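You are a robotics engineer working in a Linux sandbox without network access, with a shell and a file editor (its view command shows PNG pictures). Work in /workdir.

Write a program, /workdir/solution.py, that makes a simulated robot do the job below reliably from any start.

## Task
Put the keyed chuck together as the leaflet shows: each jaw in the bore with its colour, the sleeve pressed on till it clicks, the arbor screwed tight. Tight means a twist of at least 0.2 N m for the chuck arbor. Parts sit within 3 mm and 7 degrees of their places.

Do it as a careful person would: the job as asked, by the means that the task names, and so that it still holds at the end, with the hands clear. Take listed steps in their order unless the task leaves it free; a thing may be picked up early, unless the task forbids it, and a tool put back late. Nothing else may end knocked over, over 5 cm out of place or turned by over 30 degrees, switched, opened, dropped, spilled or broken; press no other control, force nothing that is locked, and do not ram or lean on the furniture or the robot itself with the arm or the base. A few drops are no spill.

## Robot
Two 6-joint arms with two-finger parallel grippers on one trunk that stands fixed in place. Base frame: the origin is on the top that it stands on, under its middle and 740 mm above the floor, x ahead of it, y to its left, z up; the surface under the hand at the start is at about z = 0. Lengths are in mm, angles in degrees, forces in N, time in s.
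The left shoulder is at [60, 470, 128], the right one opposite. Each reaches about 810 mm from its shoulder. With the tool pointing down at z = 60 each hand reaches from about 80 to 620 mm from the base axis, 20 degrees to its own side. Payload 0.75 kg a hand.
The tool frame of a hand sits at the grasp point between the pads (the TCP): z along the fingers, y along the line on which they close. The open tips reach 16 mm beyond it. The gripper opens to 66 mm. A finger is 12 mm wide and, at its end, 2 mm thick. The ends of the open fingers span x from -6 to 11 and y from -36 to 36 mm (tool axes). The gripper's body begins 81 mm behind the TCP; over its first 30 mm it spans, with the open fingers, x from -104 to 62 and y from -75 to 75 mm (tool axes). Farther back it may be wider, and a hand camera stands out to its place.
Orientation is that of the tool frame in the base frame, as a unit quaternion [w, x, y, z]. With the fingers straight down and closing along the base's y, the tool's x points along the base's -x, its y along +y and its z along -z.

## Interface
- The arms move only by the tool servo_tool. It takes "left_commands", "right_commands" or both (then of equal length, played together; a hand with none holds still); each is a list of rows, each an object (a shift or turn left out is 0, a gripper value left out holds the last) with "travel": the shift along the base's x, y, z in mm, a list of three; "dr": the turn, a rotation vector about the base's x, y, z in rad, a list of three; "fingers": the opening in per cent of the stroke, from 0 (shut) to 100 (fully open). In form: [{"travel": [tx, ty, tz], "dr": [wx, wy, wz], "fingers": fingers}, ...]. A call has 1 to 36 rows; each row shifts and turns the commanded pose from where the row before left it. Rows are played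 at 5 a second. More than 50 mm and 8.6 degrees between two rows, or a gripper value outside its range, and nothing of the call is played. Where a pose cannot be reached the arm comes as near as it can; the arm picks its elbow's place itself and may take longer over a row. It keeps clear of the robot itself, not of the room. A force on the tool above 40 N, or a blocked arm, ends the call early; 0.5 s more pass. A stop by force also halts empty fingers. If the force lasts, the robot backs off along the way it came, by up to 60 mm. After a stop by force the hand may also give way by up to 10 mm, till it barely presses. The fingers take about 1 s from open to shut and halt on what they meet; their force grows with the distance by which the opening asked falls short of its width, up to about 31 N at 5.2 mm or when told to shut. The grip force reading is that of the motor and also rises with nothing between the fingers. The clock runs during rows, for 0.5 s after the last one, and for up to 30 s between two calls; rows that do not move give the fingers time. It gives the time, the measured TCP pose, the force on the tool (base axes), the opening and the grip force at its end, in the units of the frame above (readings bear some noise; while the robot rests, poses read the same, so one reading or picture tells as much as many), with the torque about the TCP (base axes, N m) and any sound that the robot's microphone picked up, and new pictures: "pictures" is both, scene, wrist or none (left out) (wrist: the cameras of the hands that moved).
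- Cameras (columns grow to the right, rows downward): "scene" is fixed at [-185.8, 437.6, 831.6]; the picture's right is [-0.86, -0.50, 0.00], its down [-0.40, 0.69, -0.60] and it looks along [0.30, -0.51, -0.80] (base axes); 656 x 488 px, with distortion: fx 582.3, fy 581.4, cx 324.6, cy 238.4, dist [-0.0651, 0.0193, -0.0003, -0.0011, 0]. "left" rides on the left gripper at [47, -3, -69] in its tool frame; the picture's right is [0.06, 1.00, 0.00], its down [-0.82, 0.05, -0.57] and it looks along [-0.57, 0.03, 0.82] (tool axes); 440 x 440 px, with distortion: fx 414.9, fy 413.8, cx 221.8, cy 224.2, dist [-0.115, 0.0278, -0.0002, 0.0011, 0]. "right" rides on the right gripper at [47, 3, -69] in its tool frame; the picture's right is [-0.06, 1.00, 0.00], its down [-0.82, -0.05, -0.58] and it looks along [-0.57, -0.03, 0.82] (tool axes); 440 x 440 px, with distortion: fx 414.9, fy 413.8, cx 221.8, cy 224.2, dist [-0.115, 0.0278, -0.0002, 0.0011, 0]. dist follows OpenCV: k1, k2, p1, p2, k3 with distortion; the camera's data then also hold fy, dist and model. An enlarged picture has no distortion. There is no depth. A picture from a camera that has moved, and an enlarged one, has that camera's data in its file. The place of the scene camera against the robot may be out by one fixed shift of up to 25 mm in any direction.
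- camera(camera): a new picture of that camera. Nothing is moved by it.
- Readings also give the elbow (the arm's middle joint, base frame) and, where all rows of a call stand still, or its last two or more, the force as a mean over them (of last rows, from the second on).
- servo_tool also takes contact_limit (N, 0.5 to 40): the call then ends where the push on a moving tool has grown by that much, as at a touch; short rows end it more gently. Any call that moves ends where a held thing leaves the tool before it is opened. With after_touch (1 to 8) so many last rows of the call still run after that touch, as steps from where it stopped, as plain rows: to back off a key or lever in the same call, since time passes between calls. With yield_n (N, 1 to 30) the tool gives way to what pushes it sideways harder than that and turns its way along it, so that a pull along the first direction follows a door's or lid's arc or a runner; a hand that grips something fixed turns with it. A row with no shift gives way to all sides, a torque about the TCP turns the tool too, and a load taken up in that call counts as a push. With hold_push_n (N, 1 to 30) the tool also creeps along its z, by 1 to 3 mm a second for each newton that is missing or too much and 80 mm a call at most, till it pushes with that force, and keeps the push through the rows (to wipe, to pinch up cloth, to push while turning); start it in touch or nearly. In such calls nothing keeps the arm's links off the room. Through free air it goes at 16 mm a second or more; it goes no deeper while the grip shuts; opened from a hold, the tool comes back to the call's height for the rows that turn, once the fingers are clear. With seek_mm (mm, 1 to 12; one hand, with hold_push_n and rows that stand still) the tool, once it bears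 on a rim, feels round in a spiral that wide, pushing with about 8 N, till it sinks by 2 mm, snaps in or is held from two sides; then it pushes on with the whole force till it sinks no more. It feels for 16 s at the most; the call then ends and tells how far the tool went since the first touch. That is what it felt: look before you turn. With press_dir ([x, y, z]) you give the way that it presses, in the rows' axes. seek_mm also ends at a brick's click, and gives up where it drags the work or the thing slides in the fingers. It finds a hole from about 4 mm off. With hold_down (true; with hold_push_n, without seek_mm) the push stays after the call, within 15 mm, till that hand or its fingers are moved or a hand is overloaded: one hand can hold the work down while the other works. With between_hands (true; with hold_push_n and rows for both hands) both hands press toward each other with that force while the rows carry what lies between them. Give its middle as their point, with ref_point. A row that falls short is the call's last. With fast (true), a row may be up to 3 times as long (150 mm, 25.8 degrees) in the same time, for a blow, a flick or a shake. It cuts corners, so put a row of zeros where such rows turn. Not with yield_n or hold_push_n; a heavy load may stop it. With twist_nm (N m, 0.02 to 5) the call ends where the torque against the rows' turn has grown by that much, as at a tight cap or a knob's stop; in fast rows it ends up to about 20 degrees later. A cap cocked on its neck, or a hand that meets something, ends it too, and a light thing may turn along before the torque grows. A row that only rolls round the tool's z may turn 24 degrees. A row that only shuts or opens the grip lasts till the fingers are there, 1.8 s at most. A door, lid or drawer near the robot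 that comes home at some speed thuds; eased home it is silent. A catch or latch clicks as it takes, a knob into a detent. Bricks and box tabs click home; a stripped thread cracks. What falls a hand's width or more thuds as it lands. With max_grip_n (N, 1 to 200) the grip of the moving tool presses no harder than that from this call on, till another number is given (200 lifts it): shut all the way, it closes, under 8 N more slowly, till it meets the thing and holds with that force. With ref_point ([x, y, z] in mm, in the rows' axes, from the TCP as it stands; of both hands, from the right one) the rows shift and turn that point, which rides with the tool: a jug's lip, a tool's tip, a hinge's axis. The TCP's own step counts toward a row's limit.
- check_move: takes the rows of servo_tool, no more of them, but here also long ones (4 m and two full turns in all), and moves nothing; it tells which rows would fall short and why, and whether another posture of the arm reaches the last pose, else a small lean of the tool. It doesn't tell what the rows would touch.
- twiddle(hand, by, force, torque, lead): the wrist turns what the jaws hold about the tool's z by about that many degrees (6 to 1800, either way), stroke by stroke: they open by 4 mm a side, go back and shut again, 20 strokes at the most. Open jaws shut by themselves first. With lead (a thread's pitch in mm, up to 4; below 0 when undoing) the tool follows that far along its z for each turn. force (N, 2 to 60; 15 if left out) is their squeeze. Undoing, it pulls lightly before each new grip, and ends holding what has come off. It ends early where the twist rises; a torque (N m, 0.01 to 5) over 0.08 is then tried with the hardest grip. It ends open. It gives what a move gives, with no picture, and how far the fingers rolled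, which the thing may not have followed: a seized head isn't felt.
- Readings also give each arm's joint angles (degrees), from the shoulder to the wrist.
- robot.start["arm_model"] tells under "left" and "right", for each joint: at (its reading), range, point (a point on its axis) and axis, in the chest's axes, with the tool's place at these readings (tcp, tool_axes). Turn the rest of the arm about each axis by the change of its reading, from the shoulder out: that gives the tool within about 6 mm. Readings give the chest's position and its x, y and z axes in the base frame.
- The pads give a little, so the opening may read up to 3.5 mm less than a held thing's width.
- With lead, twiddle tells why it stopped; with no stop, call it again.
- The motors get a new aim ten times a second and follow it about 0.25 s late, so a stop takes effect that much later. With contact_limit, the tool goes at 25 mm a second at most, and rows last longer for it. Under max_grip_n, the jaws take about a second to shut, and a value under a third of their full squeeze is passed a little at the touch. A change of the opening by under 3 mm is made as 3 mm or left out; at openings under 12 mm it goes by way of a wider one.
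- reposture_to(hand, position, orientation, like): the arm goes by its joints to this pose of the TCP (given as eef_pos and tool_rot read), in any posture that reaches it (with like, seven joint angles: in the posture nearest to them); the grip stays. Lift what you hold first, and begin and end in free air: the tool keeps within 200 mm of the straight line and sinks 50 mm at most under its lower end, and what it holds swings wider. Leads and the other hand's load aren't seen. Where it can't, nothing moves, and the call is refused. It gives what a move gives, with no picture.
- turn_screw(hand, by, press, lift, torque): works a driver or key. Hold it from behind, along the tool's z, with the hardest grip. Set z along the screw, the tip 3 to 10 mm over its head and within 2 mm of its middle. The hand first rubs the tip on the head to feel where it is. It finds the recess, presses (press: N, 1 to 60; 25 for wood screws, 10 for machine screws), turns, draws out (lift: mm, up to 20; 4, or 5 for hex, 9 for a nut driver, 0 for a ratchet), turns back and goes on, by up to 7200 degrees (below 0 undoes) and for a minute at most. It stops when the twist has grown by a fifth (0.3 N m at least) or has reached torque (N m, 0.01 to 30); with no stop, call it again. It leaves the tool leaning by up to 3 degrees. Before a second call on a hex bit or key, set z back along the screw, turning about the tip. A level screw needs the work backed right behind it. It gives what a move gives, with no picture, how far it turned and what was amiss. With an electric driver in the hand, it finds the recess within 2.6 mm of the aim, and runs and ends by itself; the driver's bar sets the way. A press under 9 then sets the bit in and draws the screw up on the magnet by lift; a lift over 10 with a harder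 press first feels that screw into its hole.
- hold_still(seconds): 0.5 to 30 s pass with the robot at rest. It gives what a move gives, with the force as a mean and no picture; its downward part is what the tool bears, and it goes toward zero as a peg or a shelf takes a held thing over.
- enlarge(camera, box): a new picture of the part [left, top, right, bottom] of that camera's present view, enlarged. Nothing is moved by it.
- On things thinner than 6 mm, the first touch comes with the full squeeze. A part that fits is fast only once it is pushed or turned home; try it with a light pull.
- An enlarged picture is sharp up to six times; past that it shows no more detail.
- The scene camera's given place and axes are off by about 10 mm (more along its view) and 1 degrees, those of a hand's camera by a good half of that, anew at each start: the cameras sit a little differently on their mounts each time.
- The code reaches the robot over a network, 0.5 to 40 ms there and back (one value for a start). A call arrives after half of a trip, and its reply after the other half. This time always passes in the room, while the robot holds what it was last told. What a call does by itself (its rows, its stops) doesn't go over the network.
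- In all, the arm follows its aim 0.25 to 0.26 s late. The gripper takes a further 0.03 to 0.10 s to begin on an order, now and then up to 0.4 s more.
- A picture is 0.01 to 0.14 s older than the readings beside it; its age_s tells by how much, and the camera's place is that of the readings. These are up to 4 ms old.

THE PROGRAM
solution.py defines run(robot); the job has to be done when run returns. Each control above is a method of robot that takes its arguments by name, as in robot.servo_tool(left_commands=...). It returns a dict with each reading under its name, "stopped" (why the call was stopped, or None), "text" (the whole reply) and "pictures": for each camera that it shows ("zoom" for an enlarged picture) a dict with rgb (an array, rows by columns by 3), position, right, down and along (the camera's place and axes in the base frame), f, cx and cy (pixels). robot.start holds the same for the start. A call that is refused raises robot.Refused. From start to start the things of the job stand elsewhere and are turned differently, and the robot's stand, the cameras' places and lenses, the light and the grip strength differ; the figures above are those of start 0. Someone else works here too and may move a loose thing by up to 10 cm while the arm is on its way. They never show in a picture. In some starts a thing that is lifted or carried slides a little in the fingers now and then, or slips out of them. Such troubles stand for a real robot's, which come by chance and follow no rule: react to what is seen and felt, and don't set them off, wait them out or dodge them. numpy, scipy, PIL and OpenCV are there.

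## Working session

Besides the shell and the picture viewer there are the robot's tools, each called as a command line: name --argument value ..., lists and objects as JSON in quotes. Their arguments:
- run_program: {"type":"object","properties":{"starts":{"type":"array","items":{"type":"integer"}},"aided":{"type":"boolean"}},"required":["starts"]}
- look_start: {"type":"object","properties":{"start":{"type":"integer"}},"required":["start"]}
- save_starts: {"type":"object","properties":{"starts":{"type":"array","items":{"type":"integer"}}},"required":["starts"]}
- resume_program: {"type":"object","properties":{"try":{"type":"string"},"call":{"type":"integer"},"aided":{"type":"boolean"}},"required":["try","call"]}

Start 0 reads:
clock: 0.0
left_eef_pos: [324.4, 138.2, 224.5]
left_tool_rot: [-0.004, 0.002, 1.0, 0.006]
left_contact_force: [0.8, -0.4, -0.2]
left_ft_torque: [0.0, 0.0, 0.0]
left_width: 65.9
left_grip_force: 0.0
left_joint angles: [51.4, 13.5, 0.0, 72.9, 0.0, 94.5, 51.2]
left_elbow: [139.9, 369.9, 406.1]
right_eef_pos: [306.7, -174.5, 281.0]
right_tool_rot: [-0.004, -0.003, 1.0, -0.005]
right_contact_force: [0.5, -0.1, 0.2]
right_ft_torque: [-0.03, 0.0, -0.03]
right_width: 65.9
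right_grip_force: 0.1
right_joint angles: [50.1, 6.6, 0.0, 71.5, 0.0, 102.7, 49.8]
right_elbow: [120.0, -398.1, 418.9]
chest position: [0.0, -0.0, 128.0]
chest axes: [[1.0, 0.0004, 0.0], [-0.0004, 1.0, 0.0], [0.0, 0.0, 1.0]]
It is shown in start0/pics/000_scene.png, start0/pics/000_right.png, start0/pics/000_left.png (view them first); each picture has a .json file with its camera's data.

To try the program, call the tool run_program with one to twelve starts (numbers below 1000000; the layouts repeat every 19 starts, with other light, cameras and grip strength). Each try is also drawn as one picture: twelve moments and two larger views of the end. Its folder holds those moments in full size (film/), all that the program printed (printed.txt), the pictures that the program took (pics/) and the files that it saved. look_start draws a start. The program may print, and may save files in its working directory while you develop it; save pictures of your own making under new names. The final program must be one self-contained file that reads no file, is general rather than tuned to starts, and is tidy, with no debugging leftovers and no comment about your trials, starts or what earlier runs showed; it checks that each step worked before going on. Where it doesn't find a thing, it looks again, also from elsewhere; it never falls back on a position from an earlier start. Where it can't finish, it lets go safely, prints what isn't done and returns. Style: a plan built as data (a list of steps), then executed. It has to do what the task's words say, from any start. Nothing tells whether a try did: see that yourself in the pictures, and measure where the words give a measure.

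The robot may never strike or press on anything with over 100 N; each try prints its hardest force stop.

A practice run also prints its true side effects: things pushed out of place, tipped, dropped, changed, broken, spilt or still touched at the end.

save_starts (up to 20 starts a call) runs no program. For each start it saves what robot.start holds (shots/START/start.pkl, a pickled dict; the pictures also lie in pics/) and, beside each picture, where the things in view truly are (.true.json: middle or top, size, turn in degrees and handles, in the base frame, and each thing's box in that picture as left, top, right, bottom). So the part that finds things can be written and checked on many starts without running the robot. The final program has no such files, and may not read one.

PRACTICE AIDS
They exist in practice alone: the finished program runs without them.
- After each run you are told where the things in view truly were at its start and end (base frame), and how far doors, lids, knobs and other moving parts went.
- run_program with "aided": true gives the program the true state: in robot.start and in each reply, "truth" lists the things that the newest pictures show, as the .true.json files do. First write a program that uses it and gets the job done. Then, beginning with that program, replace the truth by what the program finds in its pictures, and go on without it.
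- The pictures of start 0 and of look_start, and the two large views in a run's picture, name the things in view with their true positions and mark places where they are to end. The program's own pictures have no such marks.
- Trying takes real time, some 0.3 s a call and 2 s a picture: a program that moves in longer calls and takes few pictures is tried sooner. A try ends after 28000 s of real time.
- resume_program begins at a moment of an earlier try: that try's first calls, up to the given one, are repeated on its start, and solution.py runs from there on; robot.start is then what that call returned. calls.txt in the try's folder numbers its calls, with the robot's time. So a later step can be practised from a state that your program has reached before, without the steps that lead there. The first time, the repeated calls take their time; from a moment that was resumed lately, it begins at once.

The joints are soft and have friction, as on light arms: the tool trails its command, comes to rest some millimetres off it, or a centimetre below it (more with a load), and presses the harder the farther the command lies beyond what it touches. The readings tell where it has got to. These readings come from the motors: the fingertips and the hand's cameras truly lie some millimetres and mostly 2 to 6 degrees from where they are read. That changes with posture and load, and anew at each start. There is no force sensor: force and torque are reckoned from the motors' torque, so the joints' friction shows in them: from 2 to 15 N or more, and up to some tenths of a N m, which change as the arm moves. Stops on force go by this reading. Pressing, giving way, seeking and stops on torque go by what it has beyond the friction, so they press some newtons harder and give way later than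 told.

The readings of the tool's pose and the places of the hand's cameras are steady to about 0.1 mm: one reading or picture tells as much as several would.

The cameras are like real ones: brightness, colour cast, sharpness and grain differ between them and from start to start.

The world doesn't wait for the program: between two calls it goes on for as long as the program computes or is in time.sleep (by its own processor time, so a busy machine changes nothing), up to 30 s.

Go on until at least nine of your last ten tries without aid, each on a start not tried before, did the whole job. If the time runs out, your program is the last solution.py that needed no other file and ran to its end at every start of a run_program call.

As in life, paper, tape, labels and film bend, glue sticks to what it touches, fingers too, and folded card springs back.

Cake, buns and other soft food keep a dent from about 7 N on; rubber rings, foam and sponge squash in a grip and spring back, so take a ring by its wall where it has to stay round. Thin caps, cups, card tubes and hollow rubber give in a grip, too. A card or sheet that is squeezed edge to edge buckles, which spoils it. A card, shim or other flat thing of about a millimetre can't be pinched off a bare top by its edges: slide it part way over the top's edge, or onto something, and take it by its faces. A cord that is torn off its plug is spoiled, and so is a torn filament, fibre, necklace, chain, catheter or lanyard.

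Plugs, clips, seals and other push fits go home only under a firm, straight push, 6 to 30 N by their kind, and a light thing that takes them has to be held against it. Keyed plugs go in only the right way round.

```bash
cd /workdir; ls -laR . | head -50; cat start0/pics/*.json; nproc; free -g; python3 -c "import cv2, numpy, scipy; print(cv2.__version__, numpy.__version__, scipy.__version__)"
```

```text
.:
total 16
drwxr-xr-x  4 agent agent 4096 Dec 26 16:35 .
drwxr-xr-x 22 root  root  4096 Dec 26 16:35 ..
drwxr-xr-x  2 agent agent 4096 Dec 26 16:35 pics
drwxr-xr-x  3 agent agent 4096 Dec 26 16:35 start0

./pics:
total 8
drwxr-xr-x 2 agent agent 4096 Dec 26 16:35 .
drwxr-xr-x 4 agent agent 4096 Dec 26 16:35 ..

./start0:
total 12
drwxr-xr-x 3 agent agent 4096 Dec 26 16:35 .
drwxr-xr-x 4 agent agent 4096 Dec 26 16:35 ..
drwxr-xr-x 2 agent agent 4096 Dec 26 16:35 pics

./start0/pics:
total 960
drwxr-xr-x 2 agent agent   4096 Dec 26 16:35 .
drwxr-xr-x 3 agent agent   4096 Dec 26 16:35 ..
-rw-r--r-- 1 agent agent    270 Jan  1  1970 000_left.json
-rw-r--r-- 1 agent agent 222039 Jan  1  1970 000_left.png
-rw-r--r-- 1 agent agent    275 Jan  1  1970 000_right.json
-rw-r--r-- 1 agent agent 258478 Jan  1  1970 000_right.png
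-rw-r--r-- 1 agent agent    276 Jan  1  1970 000_scene.json
-rw-r--r-- 1 agent agent 473779 Jan  1  1970 000_scene.png
{"position": [278.3, 134.8, 295.2], "right": [-0.056, 0.9984, 0.0149], "down": [0.8236, 0.0378, 0.566], "along": [0.5644, 0.044, -0.8244], "f": 414.9, "cx": 221.8, "cy": 224.2, "fy": 413.8, "dist": [-0.115, 0.0278, -0.0002, 0.0011, 0], "model": "radial", "age_s": 0.088}{"position": [260.0, -172.3, 351.1], "right": [0.0532, 0.9985, -0.0092], "down": [0.8235, -0.0386, 0.5661], "along": [0.565, -0.0377, -0.8243], "f": 414.9, "cx": 221.8, "cy": 224.2, "fy": 413.8, "dist": [-0.115, 0.0278, -0.0002, 0.0011, 0], "model": "radial", "age_s": 0.102}{"position": [-185.8, 437.6, 831.6], "right": [-0.8636, -0.5041, 0.0], "down": [-0.4049, 0.6936, -0.5957], "along": [0.3003, -0.5145, -0.8032], "f": 582.3, "cx": 324.6, "cy": 238.4, "fy": 581.4, "dist": [-0.0651, 0.0193, -0.0003, -0.0011, 0], "model": "radial", "age_s": 0.11}2
               total        used        free      shared  buff/cache   available
Mem:               3           0           3           0           0           3
Swap:              0           0           0
4.12.0 2.3.5 1.16.1
```

View /workdir/start0/pics/000_scene.png

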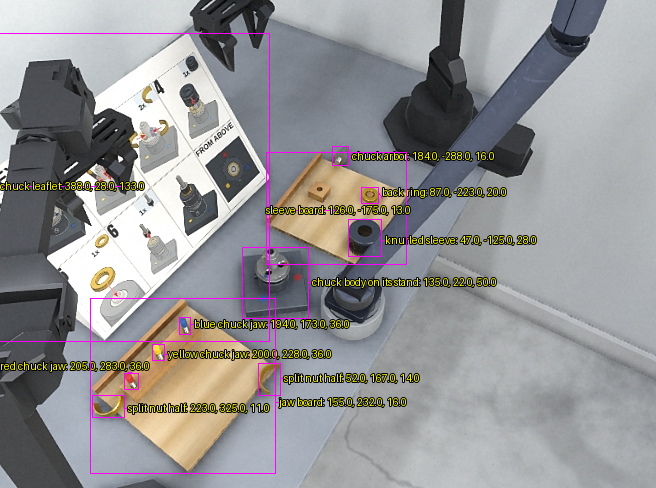

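View /workdir/start0/pics/000_right.png

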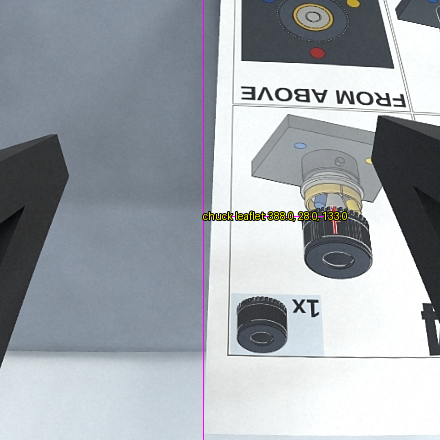

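View /workdir/start0/pics/000_left.png

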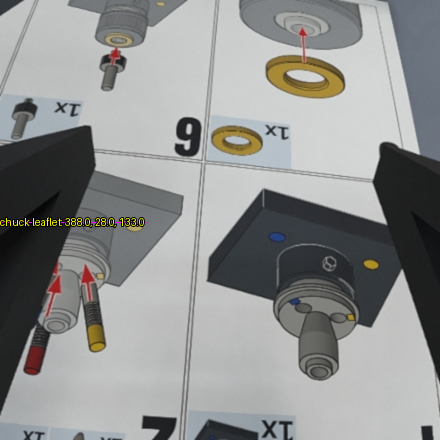

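save_starts --starts '[0,1,2,3,4,5,6,7,8,9,10,11,12,13,14,15,16,17,18]'

```text
shots/0: start.pkl, pics/000_scene.true.json, pics/000_right.true.json, pics/000_left.true.json
shots/1: start.pkl, pics/000_scene.true.json, pics/000_right.true.json, pics/000_left.true.json
shots/2: start.pkl, pics/000_scene.true.json, pics/000_right.true.json, pics/000_left.true.json
shots/3: start.pkl, pics/000_scene.true.json, pics/000_right.true.json, pics/000_left.true.json
shots/4: start.pkl, pics/000_scene.true.json, pics/000_right.true.json, pics/000_left.true.json
shots/5: start.pkl, pics/000_scene.true.json, pics/000_right.true.json, pics/000_left.true.json
shots/6: start.pkl, pics/000_scene.true.json, pics/000_right.true.json, pics/000_left.true.json
shots/7: start.pkl, pics/000_scene.true.json, pics/000_right.true.json, pics/000_left.true.json
shots/8: start.pkl, pics/000_scene.true.json, pics/000_right.true.json, pics/000_left.true.json
shots/9: start.pkl, pics/000_scene.true.json, pics/000_right.true.json, pics/000_left.true.json
shots/10: start.pkl, pics/000_scene.true.json, pics/000_right.true.json, pics/000_left.true.json
shots/11: start.pkl, pics/000_scene.true.json, pics/000_right.true.json, pics/000_left.true.json
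shots/12: start.pkl, pics/000_scene.true.json, pics/000_right.true.json, pics/000_left.true.json
shots/13: start.pkl, pics/000_scene.true.json, pics/000_right.true.json, pics/000_left.true.json
shots/14: start.pkl, pics/000_scene.true.json, pics/000_right.true.json, pics/000_left.true.json
shots/15: start.pkl, pics/000_scene.true.json, pics/000_right.true.json, pics/000_left.true.json
shots/16: start.pkl, pics/000_scene.true.json, pics/000_right.true.json, pics/000_left.true.json
shots/17: start.pkl, pics/000_scene.true.json, pics/000_right.true.json, pics/000_left.true.json
shots/18: start.pkl, pics/000_scene.true.json, pics/000_right.true.json, pics/000_left.true.json
```

look_start --start 1

```text
clock: 0.0
left_eef_pos: [340.4, 91.8, 251.1]
left_tool_rot: [-0.004, 0.003, 1.0, 0.006]
left_contact_force: [-0.4, 0.0, -1.2]
left_ft_torque: [-0.08, -0.02, -0.01]
left_width: 65.9
left_grip_force: 0.0
left_joint angles: [53.5, 25.9, 0.0, 48.8, 0.0, 106.2, 53.1]
left_elbow: [170.0, 322.2, 371.9]
right_eef_pos: [319.6, -149.5, 225.0]
right_tool_rot: [-0.004, -0.003, 1.0, -0.006]
right_contact_force: [-0.1, 0.0, -0.5]
right_ft_torque: [-0.04, 0.03, 0.03]
right_width: 65.9
right_grip_force: 0.1
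right_joint angles: [51.0, 11.0, 0.0, 76.4, 0.0, 93.5, 50.7]
right_elbow: [133.1, -380.1, 411.0]
chest position: [-0.0, 0.1, 128.1]
chest axes: [[1.0, 0.0, 0.0], [0.0, 1.0, 0.0], [0.0, 0.0, 1.0]]
pictures: runs/002_start1/pics/000_scene.png, runs/002_start1/pics/000_right.png, runs/002_start1/pics/000_left.png
```

```bash
cd /workdir; ls -R shots/0; cat shots/0/pics/000_scene.true.json; python3 -c "
import pickle
d=pickle.load(open('shots/0/start.pkl','rb'))
for k,v in d.items():
    if k=='pictures':
        for c,p in v.items(): print(c,{a:(b if a!='rgb' else b.shape) for a,b in p.items()})
    else: print(k,repr(v))
"
```

```text
shots/0:
pics
start.pkl

shots/0/pics:
000_left.json
000_left.png
000_left.true.json
000_right.json
000_right.png
000_right.true.json
000_scene.json
000_scene.png
000_scene.true.json
{"time_s": 0.0, "things": [{"name": "chuck body on its stand", "centre": [135.0, 22.0, 50.0], "size": [110.0, 100.0, 100.0], "yaw": 128.0, "tilt": 0, "foot_top_z": [0.0, 101.0], "box": [242, 247, 308, 318]}, {"name": "red chuck jaw", "centre": [205.0, 283.0, 36.0], "size": [9.0, 9.0, 54.0], "yaw": -95.0, "tilt": 0, "foot_top_z": [9.0, 63.0], "box": [124, 373, 138, 389]}, {"name": "yellow chuck jaw", "centre": [200.0, 228.0, 36.0], "size": [9.0, 9.0, 54.0], "yaw": -95.0, "tilt": 0, "foot_top_z": [9.0, 63.0], "box": [152, 344, 164, 360]}, {"name": "blue chuck jaw", "centre": [194.0, 173.0, 36.0], "size": [9.0, 9.0, 54.0], "yaw": -95.0, "tilt": 0, "foot_top_z": [9.0, 63.0], "box": [179, 317, 190, 334]}, {"name": "split nut half", "centre": [52.0, 167.0, 14.0], "size": [24.0, 49.0, 10.0], "yaw": 13.0, "tilt": 0, "foot_top_z": [9.0, 19.0], "box": [258, 363, 280, 395]}, {"name": "split nut half", "centre": [223.0, 325.0, 11.0], "size": [24.0, 49.0, 10.0], "yaw": 131.0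, "tilt": 19, "foot_top_z": [-2.0, 25.0], "box": [92, 395, 124, 417]}, {"name": "back ring", "centre": [87.0, -223.0, 20.0], "size": [32.0, 32.0, 5.0], "yaw": -89.0, "tilt": 0, "foot_top_z": [17.0, 22.0], "box": [361, 187, 378, 203]}, {"name": "knurled sleeve", "centre": [47.0, -125.0, 28.0], "size": [55.0, 55.0, 39.0], "yaw": -100.0, "tilt": 0, "foot_top_z": [9.0, 48.0], "box": [348, 219, 381, 256]}, {"name": "chuck arbor", "centre": [184.0, -288.0, 16.0], "size": [25.0, 25.0, 66.0], "yaw": -89.0, "tilt": 108, "foot_top_z": [-8.0, 39.0], "box": [332, 146, 348, 165]}, {"name": "chuck leaflet", "centre": [388.0, 28.0, 133.0], "size": [420.0, 193.0, 265.0], "yaw": -94.0, "tilt": 0, "foot_top_z": [0.0, 265.0], "box": [-17, 33, 269, 341]}, {"name": "jaw board", "centre": [155.0, 232.0, 16.0], "size": [190.0, 190.0, 31.0], "yaw": -95.0, "tilt": 0, "foot_top_z": [0.0, 31.0], "box": [90, 298, 275, 473]}, {"name": "sleeve board", "centre": [126.0, -175.0, 13.0], "size": [190.0, 190.0, 25.0], "yaw": -89.0, "tilt": 0, "foot_top_z": [0.0, 25.0], "box": [266, 152, 406, 264]}]}stopped None
text 'clock: 0.0\nleft_eef_pos: [324.4, 138.2, 224.5]\nleft_tool_rot: [-0.004, 0.002, 1.0, 0.006]\nleft_contact_force: [0.8, -0.4, -0.2]\nleft_ft_torque: [0.0, 0.0, 0.0]\nleft_width: 65.9\nleft_grip_force: 0.0\nleft_joint angles: [51.4, 13.5, 0.0, 72.9, 0.0, 94.5, 51.2]\nleft_elbow: [139.9, 369.9, 406.1]\nright_eef_pos: [306.7, -174.5, 281.0]\nright_tool_rot: [-0.004, -0.003, 1.0, -0.005]\nright_contact_force: [0.5, -0.1, 0.2]\nright_ft_torque: [-0.03, 0.0, -0.03]\nright_width: 65.9\nright_grip_force: 0.1\nright_joint angles: [50.1, 6.6, 0.0, 71.5, 0.0, 102.7, 49.8]\nright_elbow: [120.0, -398.1, 418.9]\nchest position: [0.0, -0.0, 128.0]\nchest axes: [[1.0, 0.0004, 0.0], [-0.0004, 1.0, 0.0], [0.0,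 0.0, 1.0]]'
clock 0.0
left_eef_pos [324.4, 138.2, 224.5]
left_tool_rot [-0.004, 0.002, 1.0, 0.006]
left_contact_force [0.8, -0.4, -0.2]
left_ft_torque [0.0, 0.0, 0.0]
left_width 65.9
left_grip_force 0.0
left_joint angles [51.4, 13.5, 0.0, 72.9, 0.0, 94.5, 51.2]
left_elbow [139.9, 369.9, 406.1]
right_eef_pos [306.7, -174.5, 281.0]
right_tool_rot [-0.004, -0.003, 1.0, -0.005]
right_contact_force [0.5, -0.1, 0.2]
right_ft_torque [-0.03, 0.0, -0.03]
right_width 65.9
right_grip_force 0.1
right_joint angles [50.1, 6.6, 0.0, 71.5, 0.0, 102.7, 49.8]
right_elbow [120.0, -398.1, 418.9]
chest position [0.0, -0.0, 128.0]
chest axes [[1.0, 0.0004, 0.0], [-0.0004, 1.0, 0.0], [0.0, 0.0, 1.0]]
scene {'position': array([-185.8,  437.6,  831.6]), 'right': array([-0.8636, -0.5041,  0.    ]), 'down': array([-0.4049,  0.6936, -0.5957]), 'along': array([ 0.3003, -0.5145, -0.8032]), 'f': 582.3, 'cx': 324.6, 'cy': 238.4, 'fy': 581.4, 'dist': array([-0.0651,  0.0193, -0.0003, -0.0011,  0.    ]), 'model': 'radial', 'age_s': 0.11, 'rgb': (488, 656, 3)}
right {'position': array([ 260. , -172.3,  351.1]), 'right': array([ 0.0532,  0.9985, -0.0092]), 'down': array([ 0.8235, -0.0386,  0.5661]), 'along': array([ 0.565 , -0.0377, -0.8243]), 'f': 414.9, 'cx': 221.8, 'cy': 224.2, 'fy': 413.8, 'dist': array([-0.115 ,  0.0278, -0.0002,  0.0011,  0.    ]), 'model': 'radial', 'age_s': 0.102, 'rgb': (440, 440, 3)}
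left {'position': array([278.3, 134.8, 295.2]), 'right': array([-0.056 ,  0.9984,  0.0149]), 'down': array([0.8236, 0.0378, 0.566 ]), 'along': array([ 0.5644,  0.044 , -0.8244]), 'f': 414.9, 'cx': 221.8, 'cy': 224.2, 'fy': 413.8, 'dist': array([-0.115 ,  0.0278, -0.0002,  0.0011,  0.    ]), 'model': 'radial', 'age_s': 0.088, 'rgb': (440, 440, 3)}
arm_model {'left': {'at': [51.44, 13.54, 0.0, 72.89, -0.01, 94.49, 51.16], 'range': [[-175.0, 175.0], [-104.0, 70.0], [0.0, 0.0], [2.0, 178.0], [-175.0, 175.0], [-105.0, 126.0], [-175.0, 175.0]], 'point': [[60.0, 470.0, -48.0], [60.0, 470.0, 0.0], [60.0, 470.0, 0.0], [139.9, 369.8, 277.8], [264.3, 213.7, 290.2], [326.5, 135.7, 296.4], [325.4, 137.0, 191.7]], 'axis': [[0.0, 0.0, -1.0], [0.782, 0.6233, 0.0], [0.0, 0.0, 0.0], [0.782, 0.6233, 0.0], [-0.6221, 0.7805, -0.0623], [0.782, 0.6233, 0.0001], [0.0099, -0.0126, 0.9999]], 'slides': [False, False, False, False, False, False, False], 'tcp': [324.6, 138.2, 96.7], 'tool_axes': [[-1.0, 0.0042, 0.0092], [0.0043, 0.9999, 0.0125], [-0.0091, 0.0126, -0.9999]]}, 'right': {'at': [50.14, 6.63, 0.0, 71.5, 0.03, 102.67, 49.75], 'range': [[-175.0, 175.0], [-104.0, 70.0], [0.0, 0.0], [2.0, 178.0], [-175.0, 175.0], [-105.0, 126.0], [-175.0, 175.0]], 'point': [[60.0, -470.0, -48.0], [60.0, -470.0, 0.0], [60.0, -470.0, 0.0], [120.1, -398.0, 291.2], [245.6, -247.8, 332.3], [308.3, -172.7, 352.9], [307.3, -173.7, 248.1]], 'axis': [[0.0, 0.0, 1.0], [-0.7676, 0.6409, 0.0], [0.0, 0.0, 0.0], [-0.7676, 0.6409, 0.0], [0.6272, 0.7512, 0.2057], [-0.7677, 0.6408, 0.0005], [-0.0093, -0.0103, -0.9999]], 'slides': [False, False, False, False, False, False, False], 'tcp': [306.5, -174.7, 153.1], 'tool_axes': [[-0.9999, -0.006, 0.0086], [-0.0061, 0.9999, -0.0103], [-0.0085, -0.0103, -0.9999]]}}
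```

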